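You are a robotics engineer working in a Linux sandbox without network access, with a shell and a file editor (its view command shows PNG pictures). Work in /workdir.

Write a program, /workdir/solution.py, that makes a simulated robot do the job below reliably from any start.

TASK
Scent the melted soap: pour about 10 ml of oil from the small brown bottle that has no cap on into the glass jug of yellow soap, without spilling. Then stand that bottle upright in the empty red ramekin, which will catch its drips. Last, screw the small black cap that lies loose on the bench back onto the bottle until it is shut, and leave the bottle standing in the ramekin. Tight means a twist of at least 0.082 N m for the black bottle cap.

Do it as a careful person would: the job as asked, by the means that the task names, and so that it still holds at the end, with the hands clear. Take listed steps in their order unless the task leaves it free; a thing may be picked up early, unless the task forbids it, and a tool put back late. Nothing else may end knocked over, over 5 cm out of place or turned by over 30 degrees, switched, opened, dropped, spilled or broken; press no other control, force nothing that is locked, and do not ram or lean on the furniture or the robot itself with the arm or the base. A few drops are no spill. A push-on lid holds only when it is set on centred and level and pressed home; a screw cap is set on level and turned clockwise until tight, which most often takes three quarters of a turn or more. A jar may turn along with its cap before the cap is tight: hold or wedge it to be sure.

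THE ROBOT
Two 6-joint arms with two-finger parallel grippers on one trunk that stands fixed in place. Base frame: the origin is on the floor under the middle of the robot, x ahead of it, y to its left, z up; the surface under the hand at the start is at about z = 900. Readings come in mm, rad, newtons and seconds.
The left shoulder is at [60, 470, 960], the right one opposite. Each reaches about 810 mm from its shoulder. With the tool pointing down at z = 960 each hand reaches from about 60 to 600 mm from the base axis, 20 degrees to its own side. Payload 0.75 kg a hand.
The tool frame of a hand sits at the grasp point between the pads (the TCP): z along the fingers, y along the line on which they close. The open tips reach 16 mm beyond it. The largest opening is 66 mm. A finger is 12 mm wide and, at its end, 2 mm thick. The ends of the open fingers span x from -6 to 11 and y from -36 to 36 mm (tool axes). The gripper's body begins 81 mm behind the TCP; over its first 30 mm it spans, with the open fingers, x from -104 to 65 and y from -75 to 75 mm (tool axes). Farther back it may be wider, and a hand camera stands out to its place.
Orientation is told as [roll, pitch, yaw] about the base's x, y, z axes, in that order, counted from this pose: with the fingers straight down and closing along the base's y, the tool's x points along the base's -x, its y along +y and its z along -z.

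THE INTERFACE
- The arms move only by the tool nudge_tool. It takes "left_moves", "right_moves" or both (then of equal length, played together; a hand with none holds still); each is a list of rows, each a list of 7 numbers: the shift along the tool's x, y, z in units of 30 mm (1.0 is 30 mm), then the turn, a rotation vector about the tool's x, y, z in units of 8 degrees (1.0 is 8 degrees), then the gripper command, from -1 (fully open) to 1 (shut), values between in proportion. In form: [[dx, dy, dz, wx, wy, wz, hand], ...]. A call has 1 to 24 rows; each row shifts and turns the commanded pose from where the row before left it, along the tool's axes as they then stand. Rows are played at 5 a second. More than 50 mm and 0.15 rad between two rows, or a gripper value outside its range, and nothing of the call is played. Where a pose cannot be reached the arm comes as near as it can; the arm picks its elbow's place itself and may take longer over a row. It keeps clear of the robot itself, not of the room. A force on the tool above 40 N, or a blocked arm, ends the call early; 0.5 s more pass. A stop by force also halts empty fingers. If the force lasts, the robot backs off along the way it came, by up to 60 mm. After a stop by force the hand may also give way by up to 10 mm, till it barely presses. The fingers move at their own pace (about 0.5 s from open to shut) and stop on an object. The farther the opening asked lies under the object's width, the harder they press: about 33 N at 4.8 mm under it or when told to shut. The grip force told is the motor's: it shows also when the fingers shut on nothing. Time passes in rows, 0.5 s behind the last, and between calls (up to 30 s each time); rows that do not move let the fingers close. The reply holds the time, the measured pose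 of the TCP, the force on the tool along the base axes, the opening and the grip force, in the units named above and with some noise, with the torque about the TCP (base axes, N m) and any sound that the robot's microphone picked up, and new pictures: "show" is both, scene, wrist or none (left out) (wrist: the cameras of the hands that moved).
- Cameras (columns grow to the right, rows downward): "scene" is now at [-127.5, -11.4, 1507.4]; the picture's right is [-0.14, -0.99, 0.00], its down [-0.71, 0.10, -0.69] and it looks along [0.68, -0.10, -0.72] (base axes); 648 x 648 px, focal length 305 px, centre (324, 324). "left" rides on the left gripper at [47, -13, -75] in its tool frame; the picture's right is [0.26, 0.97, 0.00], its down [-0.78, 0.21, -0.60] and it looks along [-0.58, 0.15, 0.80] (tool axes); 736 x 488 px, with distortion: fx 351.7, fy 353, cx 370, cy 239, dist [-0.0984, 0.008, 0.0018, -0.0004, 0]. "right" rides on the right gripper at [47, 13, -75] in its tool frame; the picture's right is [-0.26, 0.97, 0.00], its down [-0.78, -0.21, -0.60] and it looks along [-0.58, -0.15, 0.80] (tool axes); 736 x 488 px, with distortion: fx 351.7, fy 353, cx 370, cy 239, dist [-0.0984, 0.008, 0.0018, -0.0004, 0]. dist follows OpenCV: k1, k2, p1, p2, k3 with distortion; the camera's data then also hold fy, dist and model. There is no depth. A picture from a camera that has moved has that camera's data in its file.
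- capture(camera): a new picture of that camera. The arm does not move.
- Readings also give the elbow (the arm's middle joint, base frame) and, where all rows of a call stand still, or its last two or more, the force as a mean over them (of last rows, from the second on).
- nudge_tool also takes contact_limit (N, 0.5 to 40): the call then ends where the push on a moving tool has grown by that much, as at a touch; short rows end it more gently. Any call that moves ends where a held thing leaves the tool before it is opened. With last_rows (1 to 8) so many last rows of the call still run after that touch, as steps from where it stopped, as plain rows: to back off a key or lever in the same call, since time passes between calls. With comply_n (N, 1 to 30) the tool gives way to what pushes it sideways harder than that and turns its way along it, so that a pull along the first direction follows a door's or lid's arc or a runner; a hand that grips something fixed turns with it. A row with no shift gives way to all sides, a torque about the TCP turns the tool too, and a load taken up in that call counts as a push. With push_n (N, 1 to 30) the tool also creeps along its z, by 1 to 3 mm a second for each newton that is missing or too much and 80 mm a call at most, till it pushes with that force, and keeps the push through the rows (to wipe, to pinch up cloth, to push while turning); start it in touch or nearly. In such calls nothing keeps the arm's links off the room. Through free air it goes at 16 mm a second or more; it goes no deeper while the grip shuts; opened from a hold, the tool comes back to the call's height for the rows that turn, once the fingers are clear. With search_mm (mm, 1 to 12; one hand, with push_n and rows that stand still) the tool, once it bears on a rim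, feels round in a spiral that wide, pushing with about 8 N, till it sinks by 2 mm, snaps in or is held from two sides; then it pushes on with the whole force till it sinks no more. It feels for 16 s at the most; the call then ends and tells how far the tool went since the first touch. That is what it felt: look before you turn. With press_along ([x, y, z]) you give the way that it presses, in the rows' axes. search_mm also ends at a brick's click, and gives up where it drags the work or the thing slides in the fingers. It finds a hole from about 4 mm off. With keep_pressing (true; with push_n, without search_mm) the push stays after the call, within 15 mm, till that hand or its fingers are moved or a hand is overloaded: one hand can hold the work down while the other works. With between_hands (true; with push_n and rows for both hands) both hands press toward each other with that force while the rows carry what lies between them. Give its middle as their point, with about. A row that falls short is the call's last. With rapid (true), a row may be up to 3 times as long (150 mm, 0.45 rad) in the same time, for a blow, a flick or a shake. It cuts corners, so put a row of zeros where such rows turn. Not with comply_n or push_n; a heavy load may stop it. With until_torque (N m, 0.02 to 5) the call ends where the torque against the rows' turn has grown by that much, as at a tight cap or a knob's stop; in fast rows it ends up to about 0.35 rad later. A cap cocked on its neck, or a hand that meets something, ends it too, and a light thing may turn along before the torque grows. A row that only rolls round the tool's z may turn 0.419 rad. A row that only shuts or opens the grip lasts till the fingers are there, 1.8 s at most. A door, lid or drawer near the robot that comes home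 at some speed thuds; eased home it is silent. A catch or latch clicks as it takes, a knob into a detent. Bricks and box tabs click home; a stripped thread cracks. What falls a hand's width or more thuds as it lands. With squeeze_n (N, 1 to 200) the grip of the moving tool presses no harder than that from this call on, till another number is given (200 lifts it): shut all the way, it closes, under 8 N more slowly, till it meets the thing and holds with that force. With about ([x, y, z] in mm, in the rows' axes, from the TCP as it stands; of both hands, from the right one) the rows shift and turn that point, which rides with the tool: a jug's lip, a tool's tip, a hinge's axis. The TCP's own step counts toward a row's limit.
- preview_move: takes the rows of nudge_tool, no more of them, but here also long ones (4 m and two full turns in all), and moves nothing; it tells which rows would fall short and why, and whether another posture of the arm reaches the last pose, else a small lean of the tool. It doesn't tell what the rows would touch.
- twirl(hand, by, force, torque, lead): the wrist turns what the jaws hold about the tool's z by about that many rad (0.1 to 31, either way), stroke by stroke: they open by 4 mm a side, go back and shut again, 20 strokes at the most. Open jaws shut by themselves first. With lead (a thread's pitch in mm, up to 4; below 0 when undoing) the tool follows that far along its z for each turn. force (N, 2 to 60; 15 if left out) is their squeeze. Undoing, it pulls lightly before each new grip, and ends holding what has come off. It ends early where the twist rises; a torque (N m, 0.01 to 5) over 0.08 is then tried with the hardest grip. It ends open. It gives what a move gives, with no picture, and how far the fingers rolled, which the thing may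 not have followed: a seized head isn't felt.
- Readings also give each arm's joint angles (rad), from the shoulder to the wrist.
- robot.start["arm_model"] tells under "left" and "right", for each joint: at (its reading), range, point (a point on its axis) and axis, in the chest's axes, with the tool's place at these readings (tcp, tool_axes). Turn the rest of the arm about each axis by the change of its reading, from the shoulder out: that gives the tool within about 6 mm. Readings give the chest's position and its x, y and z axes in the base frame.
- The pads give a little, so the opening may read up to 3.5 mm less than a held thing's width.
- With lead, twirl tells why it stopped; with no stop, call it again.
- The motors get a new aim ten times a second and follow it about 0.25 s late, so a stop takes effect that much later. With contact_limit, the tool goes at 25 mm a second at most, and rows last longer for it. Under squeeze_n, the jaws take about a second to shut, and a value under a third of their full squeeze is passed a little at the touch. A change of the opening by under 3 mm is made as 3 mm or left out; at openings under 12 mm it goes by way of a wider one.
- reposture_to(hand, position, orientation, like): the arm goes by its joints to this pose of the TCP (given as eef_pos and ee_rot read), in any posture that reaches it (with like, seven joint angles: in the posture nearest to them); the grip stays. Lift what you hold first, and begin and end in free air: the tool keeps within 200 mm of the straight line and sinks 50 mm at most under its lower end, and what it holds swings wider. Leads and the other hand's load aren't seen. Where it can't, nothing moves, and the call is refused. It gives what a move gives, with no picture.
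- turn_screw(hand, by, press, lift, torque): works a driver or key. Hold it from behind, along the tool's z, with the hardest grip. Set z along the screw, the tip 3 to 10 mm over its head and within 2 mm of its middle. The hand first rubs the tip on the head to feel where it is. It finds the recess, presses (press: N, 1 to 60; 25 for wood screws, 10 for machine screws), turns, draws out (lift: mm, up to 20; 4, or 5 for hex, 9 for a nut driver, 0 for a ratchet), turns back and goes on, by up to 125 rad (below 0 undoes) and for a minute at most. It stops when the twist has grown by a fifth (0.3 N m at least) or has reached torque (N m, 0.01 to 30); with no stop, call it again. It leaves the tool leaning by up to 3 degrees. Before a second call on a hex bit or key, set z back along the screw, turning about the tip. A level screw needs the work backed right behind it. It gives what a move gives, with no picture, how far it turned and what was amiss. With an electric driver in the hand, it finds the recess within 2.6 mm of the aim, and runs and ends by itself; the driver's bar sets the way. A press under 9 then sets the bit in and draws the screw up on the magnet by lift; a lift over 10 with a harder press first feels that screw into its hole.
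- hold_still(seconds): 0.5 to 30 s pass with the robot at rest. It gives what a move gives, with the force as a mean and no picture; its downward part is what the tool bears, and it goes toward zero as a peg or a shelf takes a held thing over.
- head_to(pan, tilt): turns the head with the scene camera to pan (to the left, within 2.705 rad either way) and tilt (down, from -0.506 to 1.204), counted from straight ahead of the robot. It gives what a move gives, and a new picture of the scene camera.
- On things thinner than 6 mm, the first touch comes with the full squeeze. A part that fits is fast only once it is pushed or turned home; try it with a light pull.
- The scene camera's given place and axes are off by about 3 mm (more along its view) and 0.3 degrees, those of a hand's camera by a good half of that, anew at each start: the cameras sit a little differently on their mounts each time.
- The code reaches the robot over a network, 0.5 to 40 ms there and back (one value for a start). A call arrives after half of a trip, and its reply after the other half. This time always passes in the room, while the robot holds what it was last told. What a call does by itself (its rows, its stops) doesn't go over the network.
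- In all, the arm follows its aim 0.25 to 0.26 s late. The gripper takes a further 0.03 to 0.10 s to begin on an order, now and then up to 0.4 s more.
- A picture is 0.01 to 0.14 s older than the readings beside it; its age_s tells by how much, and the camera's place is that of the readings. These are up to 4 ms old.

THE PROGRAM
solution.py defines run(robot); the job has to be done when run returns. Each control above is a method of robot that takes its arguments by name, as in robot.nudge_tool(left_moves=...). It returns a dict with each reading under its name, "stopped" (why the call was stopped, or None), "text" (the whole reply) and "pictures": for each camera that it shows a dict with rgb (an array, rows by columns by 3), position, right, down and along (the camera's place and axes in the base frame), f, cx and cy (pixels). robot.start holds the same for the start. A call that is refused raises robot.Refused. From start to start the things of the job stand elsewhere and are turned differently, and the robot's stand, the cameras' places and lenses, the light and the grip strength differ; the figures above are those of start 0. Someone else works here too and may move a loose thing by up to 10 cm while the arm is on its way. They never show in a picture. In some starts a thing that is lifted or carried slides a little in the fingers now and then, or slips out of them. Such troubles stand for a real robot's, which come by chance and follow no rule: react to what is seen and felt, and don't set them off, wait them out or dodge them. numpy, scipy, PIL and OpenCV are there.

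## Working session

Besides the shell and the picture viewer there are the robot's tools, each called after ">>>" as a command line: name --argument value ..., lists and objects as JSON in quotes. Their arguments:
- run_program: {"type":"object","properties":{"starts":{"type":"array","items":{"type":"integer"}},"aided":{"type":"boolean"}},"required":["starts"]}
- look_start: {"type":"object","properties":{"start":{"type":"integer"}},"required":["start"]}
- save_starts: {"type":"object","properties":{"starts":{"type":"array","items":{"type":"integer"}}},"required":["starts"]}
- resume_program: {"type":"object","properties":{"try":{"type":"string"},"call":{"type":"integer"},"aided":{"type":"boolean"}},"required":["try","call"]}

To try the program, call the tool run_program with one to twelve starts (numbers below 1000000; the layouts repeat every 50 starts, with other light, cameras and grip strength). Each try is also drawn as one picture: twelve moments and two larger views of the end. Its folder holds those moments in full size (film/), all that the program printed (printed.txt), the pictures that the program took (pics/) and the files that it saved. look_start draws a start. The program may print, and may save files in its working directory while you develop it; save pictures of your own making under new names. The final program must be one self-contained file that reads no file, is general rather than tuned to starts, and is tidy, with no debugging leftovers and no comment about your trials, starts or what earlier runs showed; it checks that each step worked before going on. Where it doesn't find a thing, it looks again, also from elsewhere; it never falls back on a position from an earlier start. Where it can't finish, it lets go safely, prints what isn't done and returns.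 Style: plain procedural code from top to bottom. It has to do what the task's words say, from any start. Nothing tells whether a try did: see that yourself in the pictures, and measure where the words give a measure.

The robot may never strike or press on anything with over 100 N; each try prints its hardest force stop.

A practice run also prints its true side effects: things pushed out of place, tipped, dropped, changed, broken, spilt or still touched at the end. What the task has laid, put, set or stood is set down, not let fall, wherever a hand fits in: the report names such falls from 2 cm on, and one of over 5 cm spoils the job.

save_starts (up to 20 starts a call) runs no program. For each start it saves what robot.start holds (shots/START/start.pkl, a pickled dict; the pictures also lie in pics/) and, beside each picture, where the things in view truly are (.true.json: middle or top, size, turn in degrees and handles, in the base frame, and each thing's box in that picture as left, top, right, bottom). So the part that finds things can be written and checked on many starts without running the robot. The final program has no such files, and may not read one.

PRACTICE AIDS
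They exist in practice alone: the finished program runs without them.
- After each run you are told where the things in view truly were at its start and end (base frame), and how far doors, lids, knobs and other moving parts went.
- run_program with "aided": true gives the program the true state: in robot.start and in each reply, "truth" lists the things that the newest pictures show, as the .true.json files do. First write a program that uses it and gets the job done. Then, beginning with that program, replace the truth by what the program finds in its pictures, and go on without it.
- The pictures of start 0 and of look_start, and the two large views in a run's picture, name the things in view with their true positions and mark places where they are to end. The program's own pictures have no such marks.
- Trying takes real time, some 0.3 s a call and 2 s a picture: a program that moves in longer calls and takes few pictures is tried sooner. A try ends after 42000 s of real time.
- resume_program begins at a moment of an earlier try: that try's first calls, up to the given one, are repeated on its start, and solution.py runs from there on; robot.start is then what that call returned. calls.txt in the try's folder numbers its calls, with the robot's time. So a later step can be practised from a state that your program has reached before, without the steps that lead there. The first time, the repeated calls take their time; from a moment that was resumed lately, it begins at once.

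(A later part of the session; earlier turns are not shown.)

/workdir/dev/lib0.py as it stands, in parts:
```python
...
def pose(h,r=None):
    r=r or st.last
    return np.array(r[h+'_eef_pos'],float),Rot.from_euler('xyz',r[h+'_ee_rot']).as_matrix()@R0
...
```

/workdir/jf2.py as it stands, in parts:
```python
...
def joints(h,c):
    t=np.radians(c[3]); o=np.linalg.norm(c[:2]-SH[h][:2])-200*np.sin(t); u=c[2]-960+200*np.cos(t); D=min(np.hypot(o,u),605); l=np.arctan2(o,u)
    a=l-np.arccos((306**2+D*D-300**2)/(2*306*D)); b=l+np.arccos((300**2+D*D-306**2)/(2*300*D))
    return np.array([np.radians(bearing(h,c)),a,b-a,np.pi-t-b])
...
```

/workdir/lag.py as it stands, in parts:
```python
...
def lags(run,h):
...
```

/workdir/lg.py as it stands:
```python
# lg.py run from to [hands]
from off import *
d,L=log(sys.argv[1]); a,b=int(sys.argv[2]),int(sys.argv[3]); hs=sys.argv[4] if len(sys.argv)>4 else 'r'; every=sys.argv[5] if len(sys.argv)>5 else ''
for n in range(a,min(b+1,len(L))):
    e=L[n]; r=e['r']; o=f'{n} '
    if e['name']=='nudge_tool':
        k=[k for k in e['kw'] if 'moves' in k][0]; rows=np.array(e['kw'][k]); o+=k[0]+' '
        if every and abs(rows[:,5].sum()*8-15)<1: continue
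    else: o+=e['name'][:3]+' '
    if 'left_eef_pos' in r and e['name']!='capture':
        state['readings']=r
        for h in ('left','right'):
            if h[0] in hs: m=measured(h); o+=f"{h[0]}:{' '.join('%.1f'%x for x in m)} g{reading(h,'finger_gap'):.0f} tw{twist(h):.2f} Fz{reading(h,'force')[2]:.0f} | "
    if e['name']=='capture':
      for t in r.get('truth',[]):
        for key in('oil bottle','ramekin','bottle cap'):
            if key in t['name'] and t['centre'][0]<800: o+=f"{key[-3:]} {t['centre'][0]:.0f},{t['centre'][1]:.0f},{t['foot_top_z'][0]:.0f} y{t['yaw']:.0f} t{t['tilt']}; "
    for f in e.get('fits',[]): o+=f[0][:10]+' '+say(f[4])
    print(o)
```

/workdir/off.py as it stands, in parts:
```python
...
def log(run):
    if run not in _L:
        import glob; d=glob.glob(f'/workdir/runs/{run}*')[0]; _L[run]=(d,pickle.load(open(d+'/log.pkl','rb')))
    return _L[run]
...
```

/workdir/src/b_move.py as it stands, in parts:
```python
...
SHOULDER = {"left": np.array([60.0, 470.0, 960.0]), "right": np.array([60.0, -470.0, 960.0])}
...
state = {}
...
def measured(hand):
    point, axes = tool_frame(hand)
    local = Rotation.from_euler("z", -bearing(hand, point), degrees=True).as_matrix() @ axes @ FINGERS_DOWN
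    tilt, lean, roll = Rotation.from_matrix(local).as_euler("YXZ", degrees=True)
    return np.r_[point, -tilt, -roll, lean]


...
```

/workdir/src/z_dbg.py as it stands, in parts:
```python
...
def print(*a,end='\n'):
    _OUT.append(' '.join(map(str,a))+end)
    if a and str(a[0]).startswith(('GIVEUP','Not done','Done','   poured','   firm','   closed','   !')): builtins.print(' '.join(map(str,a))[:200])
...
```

View /workdir/m.png

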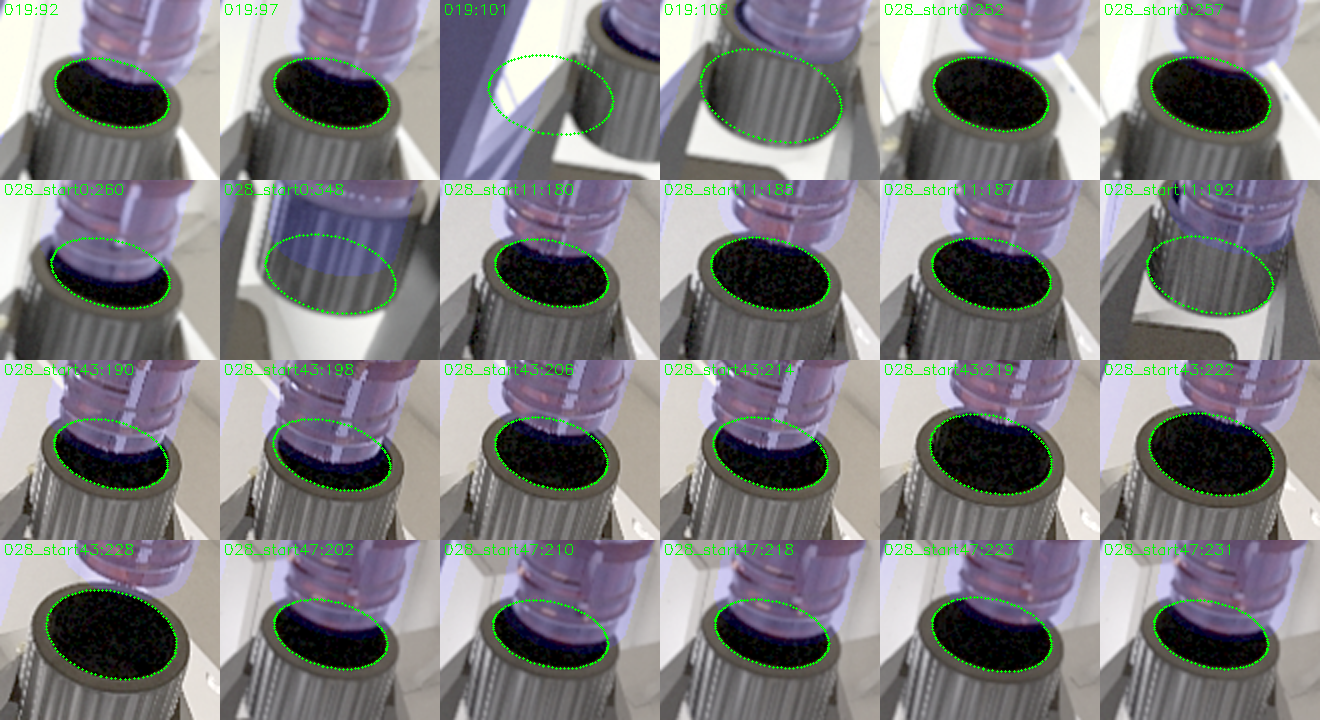

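```bash
cd /workdir && python - <<'E'
from lag import *
d,L=log('028_start11')
for n in range(193,216):
    r=L[n]['r']
    if 'right_eef_pos' in r:
        state['readings']=r; q=np.array(r['right_joint angles']); print(n,(1000*q[[0,1,3,5,4]]).astype(int),(1000*joints('right',measured('right'))).round(1))
for h in ('right','left'):
  for run in ('028_start0','028_start11','028_start43','028_start47'):
    X=lags(run,h); X=X[X[:,0]<(190 if run!='028_start0' else 250)]; pose=X[:,9:]
    load=(np.hypot(*(pose[:,:2]-SHOULDER[h][:2]).T)-150*np.sin(np.radians(pose[:,3]))-500)/100; o=''
    for j in range(4):
        k=abs(X[:,5+j])>8; w=np.sign(X[k,5+j]); A=np.c_[np.ones(k.sum()),load[k],w,w*load[k]]; c=np.linalg.lstsq(A,X[k,1+j],rcond=None)[0]
        o+=f" | {' '.join('%.1f'%v for v in c)} s{np.std(X[k,1+j]-A@c):.1f}"
    print(h[0],run[-2:],o)
E
```

```text
193 [ 730  450 1101 1597   26] [ 740.6  646.1  905.  1596.3]
194 [ 731  450 1101 1595   26] [ 742.5  646.8  904.7 1596. ]
195 [ 731  452 1098 1595   26] [ 742.6  648.9  901.2 1596.3]
196 [ 731  454 1100 1593   26] [ 742.3  648.9  903.3 1594.3]
197 [ 731  454 1101 1593   26] [ 741.9  649.5  906.9 1593. ]
199 [ 731  457 1100 1597   28] [ 742.8  653.2  901.4 1599.3]
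200 [ 731  457 1100 1597   26] [ 742.4  651.9  903.4 1596. ]
201 [ 731  457 1100 1595   26] [ 742.6  653.7  900.9 1597.8]
202 [ 731  457 1098 1595   26] [ 742.6  653.6  900.4 1598.2]
203 [ 731  457 1098 1595   28] [ 742.9  652.2  902.6 1595.8]
204 [ 731  457 1101 1599   26] [ 742.3  651.6  905.7 1597.9]
205 [ 731  457 1101 1599   24] [ 741.6  650.9  907.  1596.7]
206 [ 731  457 1100 1590   24] [ 741.   652.6  904.  1591.1]
207 [ 733  457 1101 1597   24] [ 743.1  651.   906.2 1596.2]
208 [ 733  457 1101 1597   23] [ 742.3  652.1  904.4 1598.5]
209 [ 731  457 1101 1593   24] [ 742.   652.2  904.2 1593.4]
210 [ 731  457 1101 1593   26] [ 742.3  652.4  903.6 1593.4]
211 [ 731  457 1100 1593   28] [ 742.3  652.4  903.6 1593.4]
212 [ 731  457 1100 1593   26] [ 742.   652.7  903.5 1593.5]
213 [ 731  457 1100 1593   26] [ 741.9  653.7  902.2 1595.3]
214 [ 731  457 1100 1593   26] [ 741.6  654.1  901.9 1595.8]
215 [ 731  457 1100 1593   26] [ 741.7  653.4  903.3 1594.6]
r t0  | 2.3 1.2 4.2 1.2 s1.9 | -18.7 -6.2 21.8 4.3 s7.1 | -0.5 1.1 7.7 0.9 s7.1 | -5.5 -1.8 4.4 1.4 s5.7
r 11  | 0.9 -0.1 2.6 0.4 s1.5 | -17.3 -5.8 19.7 2.8 s7.5 | 2.4 2.4 7.7 0.3 s4.2 | -6.7 -2.0 2.9 -0.2 s4.1
r 43  | 0.3 -0.3 2.8 0.5 s2.8 | -21.8 -7.6 21.6 4.1 s6.3 | 8.2 3.8 9.7 0.4 s6.6 | -7.6 -2.4 6.6 1.4 s5.7
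r 47  | 2.1 1.2 1.0 -0.8 s0.7 | -10.4 -2.1 8.1 -1.9 s6.4 | 2.7 -2.4 5.0 -0.6 s5.9 | -7.7 -0.8 5.2 0.6 s4.9
l t0  | -4.4 0.7 3.6 2.5 s5.3 | -7.6 -6.7 30.9 11.5 s14.5 | -6.8 -0.3 9.8 2.7 s6.9 | -6.3 0.9 4.7 0.4 s5.2
l 11  | -1.3 0.5 1.3 -0.5 s0.0 | -0.2 1.5 -0.2 1.5 s0.8 | -5.1 -0.6 6.7 0.8 s2.2 | 280.9 -480.7 286.3 -486.8 s2.6
l 43  | -2.4 -1.9 2.4 1.9 s0.0 | 1.8 -0.7 1.8 -0.7 s2.0 | 6.4 19.2 19.8 19.0 s0.1 | 0.2 104.4 17.0 110.8 s1.1
l 47  | 0.3 0.7 4.8 1.6 s1.6 | -13.5 -6.4 18.9 4.2 s6.7 | -3.4 1.7 5.2 -0.8 s6.4 | -5.2 -2.7 3.4 -0.3 s5.4
```

```bash
cd /workdir && python lg.py 028_start0 338 349 lr | cut -c1-190; python lg.py 028_start0 186 189 l | cut -c1-150; python lg.py 028_start0 203 206 l | cut -c1-150;  python lg.py 028_start0 350 372 lr | cut -c1-160
```

```text
338 hol l:329.6 -66.2 960.7 78.9 -2.1 0.2 g31 tw0.38 Fz1 | r:331.3 -67.9 988.7 -7.1 132.6 6.6 g18 tw0.42 Fz11 | 
339 hol l:329.6 -66.2 960.7 78.9 -2.1 0.2 g31 tw0.46 Fz-0 | r:331.4 -67.9 988.7 -7.1 132.6 6.6 g18 tw0.42 Fz10 | 
340 hol l:329.6 -66.2 960.7 78.9 -2.1 0.2 g31 tw0.43 Fz1 | r:331.4 -67.9 988.7 -7.1 132.6 6.6 g18 tw0.40 Fz10 | 
341 r l:329.6 -66.2 960.7 78.9 -2.1 0.2 g31 tw0.30 Fz-0 | r:331.4 -67.9 988.7 -7.1 132.3 6.6 g18 tw0.04 Fz4 | 
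342 r l:329.7 -66.1 960.9 78.9 -2.1 0.1 g31 tw0.27 Fz0 | r:331.4 -68.0 989.0 -7.1 132.2 6.5 g18 tw0.03 Fz-10 | 
343 r l:332.3 -64.7 960.5 78.9 -2.0 0.2 g31 tw0.22 Fz0 | r:329.5 -67.4 989.2 -7.2 132.2 6.4 g27 tw0.04 Fz-5 | 
344 r l:332.8 -64.9 978.0 80.9 -2.9 0.4 g31 tw0.49 Fz6 | r:330.5 -67.4 1006.5 -8.6 131.4 5.9 g27 tw0.32 Fz-19 | 
345 r l:328.0 -67.7 979.2 81.1 -3.7 0.2 g31 tw0.12 Fz1 | r:326.2 -69.7 1008.0 -9.6 132.0 6.0 g27 tw-0.10 Fz1 | 
346 r l:325.5 -70.8 1015.4 85.5 -4.6 0.2 g31 tw0.45 Fz17 | r:325.2 -73.7 1044.6 -9.0 132.0 6.1 g28 tw0.11 Fz-27 | 
347 r l:324.4 -71.6 1008.6 84.7 -5.6 0.2 g31 tw0.24 Fz-1 | r:324.5 -73.9 1037.6 -9.3 131.8 6.4 g28 tw0.10 Fz-14 | 
348 cap tle 332,-79,957 y118 t11; kin 353,-67,900 y-32 t0; cap 331,-73,1024 y118 t11; CAP_FROM_B sc=0.63 sh=0.88 foot=[ 324.   -72.  1026.3] ax=[ 1.4 10.3]
349 cap tle 332,-79,958 y118 t11; kin 353,-67,900 y-32 t0; cap 331,-73,1024 y118 t11; 
186 l l:321.7 -57.7 960.0 76.7 -0.8 0.0 g35 tw0.10 Fz2 | 
187 l l:321.7 -57.8 960.2 76.8 -0.8 -0.1 g58 tw0.15 Fz5 | 
188 l l:314.5 -41.8 986.3 76.4 -0.7 0.3 g58 tw0.11 Fz-5 | 
189 l l:286.8 12.5 1046.7 77.1 -0.7 0.4 g58 tw0.11 Fz-4 | 
203 l l:331.2 -64.5 959.0 77.8 -1.0 -0.1 g36 tw0.08 Fz6 | 
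204 l l:332.4 -64.5 959.2 78.0 -1.1 0.1 g58 tw0.10 Fz5 | 
205 l l:325.0 -48.6 985.5 77.8 -1.3 -0.2 g58 tw-0.03 Fz-8 | 
206 l l:297.7 3.1 1045.9 77.8 -1.2 -0.1 g58 tw0.02 Fz-4 | 
350 l l:324.4 -71.8 1013.2 85.7 -5.4 0.4 g31 tw0.24 Fz-22 | r:324.4 -73.8 1042.4 -9.2 131.6 6.3 g29 tw-0.01 Fz0 | 
351 l l:319.9 -71.9 1032.5 88.0 -5.0 0.2 g58 tw0.17 Fz-10 | r:324.4 -74.0 1045.3 -8.9 131.9 6.5 g28 tw-0.01 Fz-4 | 
352 l l:319.8 -67.1 1041.3 88.5 -5.7 0.4 g58 tw0.02 Fz2 | r:321.8 -73.2 1047.6 -9.0 131.8 6.6 g28 tw0.05 Fz-10 | 
353 l l:293.3 -20.4 1086.9 84.8 -1.3 0.2 g58 tw0.06 Fz-4 | r:322.4 -72.6 1048.3 -8.8 131.7 6.6 g28 tw0.07 Fz6 | 
354 l l:294.9 457.0 1142.7 16.7 -0.3 -1.3 g58 tw-0.00 Fz-12 | r:322.5 -72.6 1048.3 -8.8 131.6 6.6 g28 tw0.07 Fz6 | 
355 l l:295.4 470.2 1143.6 14.6 -0.2 -1.3 g58 tw-0.01 Fz-12 | r:322.5 -72.6 1048.3 -8.8 131.6 6.6 g28 tw0.08 Fz6 | 
356 cap tle 345,-81,908 y122 t0; kin 353,-67,900 y-32 t0; cap 345,-81,975 y122 t0; 
357 l l:295.3 470.3 1143.6 14.6 -0.4 -1.3 g40 tw-0.09 Fz-11 | r:322.5 -72.6 1048.3 -8.8 131.6 6.6 g28 tw0.07 Fz6 | 
358 l l:301.8 18.1 1073.9 46.4 -1.6 0.0 g40 tw-0.05 Fz-5 | r:322.5 -72.7 1048.3 -8.8 131.6 6.6 g28 tw0.07 Fz7 | 
359 l l:301.2 19.0 1023.9 46.6 -1.6 0.2 g40 tw0.03 Fz7 | r:322.5 -72.7 1048.3 -8.8 131.6 6.6 g28 tw0.11 Fz6 | 
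360 cap tle 345,-81,908 y122 t0; kin 353,-67,900 y-32 t0; cap 345,-81,975 y122 t0; RAMEKIN sc=0.98 sh=0.61 foot=[345.3 -63.3 911.6] ax=[-1.2  3.5]
361 l l:300.2 19.1 1020.9 46.1 -1.6 0.3 g18 tw0.09 Fz0 | r:322.5 -72.7 1048.3 -8.8 131.6 6.6 g28 tw0.09 Fz6 | 
362 l l:355.0 1.2 997.3 45.5 -1.5 -0.0 g18 tw-0.08 Fz-1 | r:322.5 -72.7 1048.3 -8.8 131.6 6.6 g28 tw0.09 Fz6 | 
363 cap tle 345,-81,908 y122 t0; kin 353,-67,900 y-32 t0; cap 345,-81,975 y122 t0; RAMEKIN sc=0.87 sh=0.71 foot=[350.3 -69.3 907.1] ax=[-1.8  3.4]
364 l l:386.0 -36.5 998.9 48.6 -2.3 -0.1 g18 tw0.28 Fz9 | r:338.2 -84.8 1044.9 -9.4 132.8 5.4 g28 tw-0.16 Fz-4 | 
365 cap tle 345,-81,908 y122 t0; kin 353,-67,900 y-32 t0; cap 345,-81,975 y122 t0; RAMEKIN sc=0.15 sh=0.09 foot=[355.4 -80.2 907.1] ax=[-1.   3.9]
366 l l:391.0 -41.9 988.5 50.0 -4.1 -0.1 g18 tw0.69 Fz29 | r:341.0 -88.1 1035.9 -11.2 132.8 5.3 g28 tw-0.06 Fz-13 | 
367 l l:388.7 -39.0 981.7 49.0 -4.7 -0.1 g18 tw0.72 Fz32 | r:340.7 -87.8 1030.4 -11.8 132.3 5.4 g28 tw-0.07 Fz-17 | 
368 l l:388.6 -38.8 981.2 48.8 -4.7 -0.1 g0 tw0.84 Fz30 | r:340.6 -87.9 1030.0 -12.0 132.3 5.3 g28 tw-0.02 Fz-17 | 
369 l l:389.1 -38.4 981.1 48.8 -4.6 0.2 g18 tw0.84 Fz31 | r:340.6 -88.0 1029.9 -12.0 132.4 5.4 g28 tw-0.04 Fz-17 | 
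370 l l:367.5 -20.1 983.1 42.4 -3.2 0.1 g18 tw0.48 Fz0 | r:327.7 -77.6 1030.6 -11.6 131.9 6.2 g28 tw-0.03 Fz-8 | 
371 l l:324.4 25.9 1030.7 44.0 -1.8 0.1 g18 tw0.04 Fz0 | r:322.9 -72.3 1037.2 -10.3 131.7 6.5 g28 tw0.07 Fz-4 | 
372 l l:324.0 27.4 1061.8 45.5 -1.6 0.2 g18 tw0.07 Fz-10 | r:322.9 -72.3 1037.2 -10.3 131.7 6.5 g28 tw0.06 Fz-4 | 
```

```bash
cd /workdir && grep -h "out of reach\|stopped" runs/*/printed.txt | cut -c1-330 | sed 's/[0-9.]\+/N/g' | sort | uniq -c | sort -rn | head -12; python - <<'E'
from lag import *
X=lags('028_start0','left')
for x in X[(X[:,0]>183)&(X[:,0]<200)]: print(x[:5].round(),x[9:].round(1), log('028_start0')[1][int(x[0])]['r']['left_joint angles'])
E
```

```text
      3 STOP stopped in row N (right hand): the force on the tool passed its limit at N N (the readings are from after the stop); the commanded pose is now the measured one
      3    !N ['stopped in row N (right hand): the held thing left the tool; the commanded pose is now the measured one']
      2    !N ['stopped in row N (right hand): the force on the tool passed its limit at N N (the readings are from after the stop) (hand on the other arm); the commanded pose is now the measured one']
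      2    ! ['stopped in row N (right hand): the torque grew by the amount asked; the commanded pose is now the measured one']
      2    ! ['stopped in row N (right hand): the force on the tool passed its limit at N N (the readings are from after the stop); the commanded pose is now the measured one']
      2    ! ['right hand out of reach, approached as far as the arm can: row N (row N: the arm is stretched; short by N mm and N rad)']
      1    !N ['stopped in row N (left hand): the force on the tool passed its limit at N N (the readings are from after the stop) (hand on the other arm); the commanded pose is now the measured one']
      1    !N ['fingers rolled: N', 'strokes: N', 'stopped: the jaws are shut, and hold nothing']
      1    !N ['fingers rolled: N', 'strokes: N', 'stopped: the grip shut on nothing']
      1    !N ["left hand out of reach, approached as far as the arm can: row N (row N: the arm can't take that pose from this posture; short by N mm and N rad)"]
[184.   2.   0. -11. -15.] [321.  -57.3 959.3  76.3  -0.6   0.1] [1.112, 0.412, 0.0, 1.908, 0.003, -0.511, 0.007]
[186.   1.  -2. -10.  -6.] [321.7 -57.7 960.   76.7  -0.8   0. ] [1.11, 0.415, 0.0, 1.908, 0.0, -0.52, 0.014]
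[187.   1.  -2. -10.  -5.] [321.7 -57.8 960.2  76.8  -0.8  -0.1] [1.11, 0.415, 0.0, 1.908, 0.0, -0.522, 0.014]
[188.   1. -42.   9.  -8.] [314.5 -41.8 986.3  76.4  -0.7   0.3] [1.112, 0.311, 0.0, 1.963, 0.014, -0.464, 0.0]
[189.   2. -34.   2.   6.] [ 286.8   12.5 1046.7   77.1   -0.7    0.4] [1.115, 0.024, 0.0, 2.136, 0.033, -0.365, -0.019]
[190.   2. -29. -13.  -3.] [ 286.    14.  1064.1   76.2   -0.6    0.5] [1.115, -0.016, 0.0, 2.108, 0.044, -0.279, -0.031]
[193.  -1.   1.   0.  -3.] [ 287.5   75.1 1075.6   68.1   -0.6    0.1] [1.049, -0.216, 0.0, 2.183, 0.202, -0.014, -0.192]
[194.  -7.  30. -13.  -6.] [ 293.6   42.5 1080.6   58.4   -1.5   -0.2] [1.07, -0.105, 0.0, 1.944, 0.014, 0.283, 0.01]
[195.  -6.  32. -12. -19.] [ 307.6   12.1 1005.4   56.5   -1.6    0.1] [1.077, 0.094, 0.0, 1.953, -0.031, 0.11, 0.059]
[197.  -8.  29.   6. -17.] [310.8 -21.9 978.7  70.2  -1.2   0.3] [1.101, 0.25, 0.0, 2.005, 0.023, -0.339, 0.0]
[199.  -8.  28. -16.  -8.] [320.  -48.6 962.2  76.6  -1.6   0.2] [1.107, 0.387, 0.0, 1.944, 0.005, -0.525, 0.023]
```

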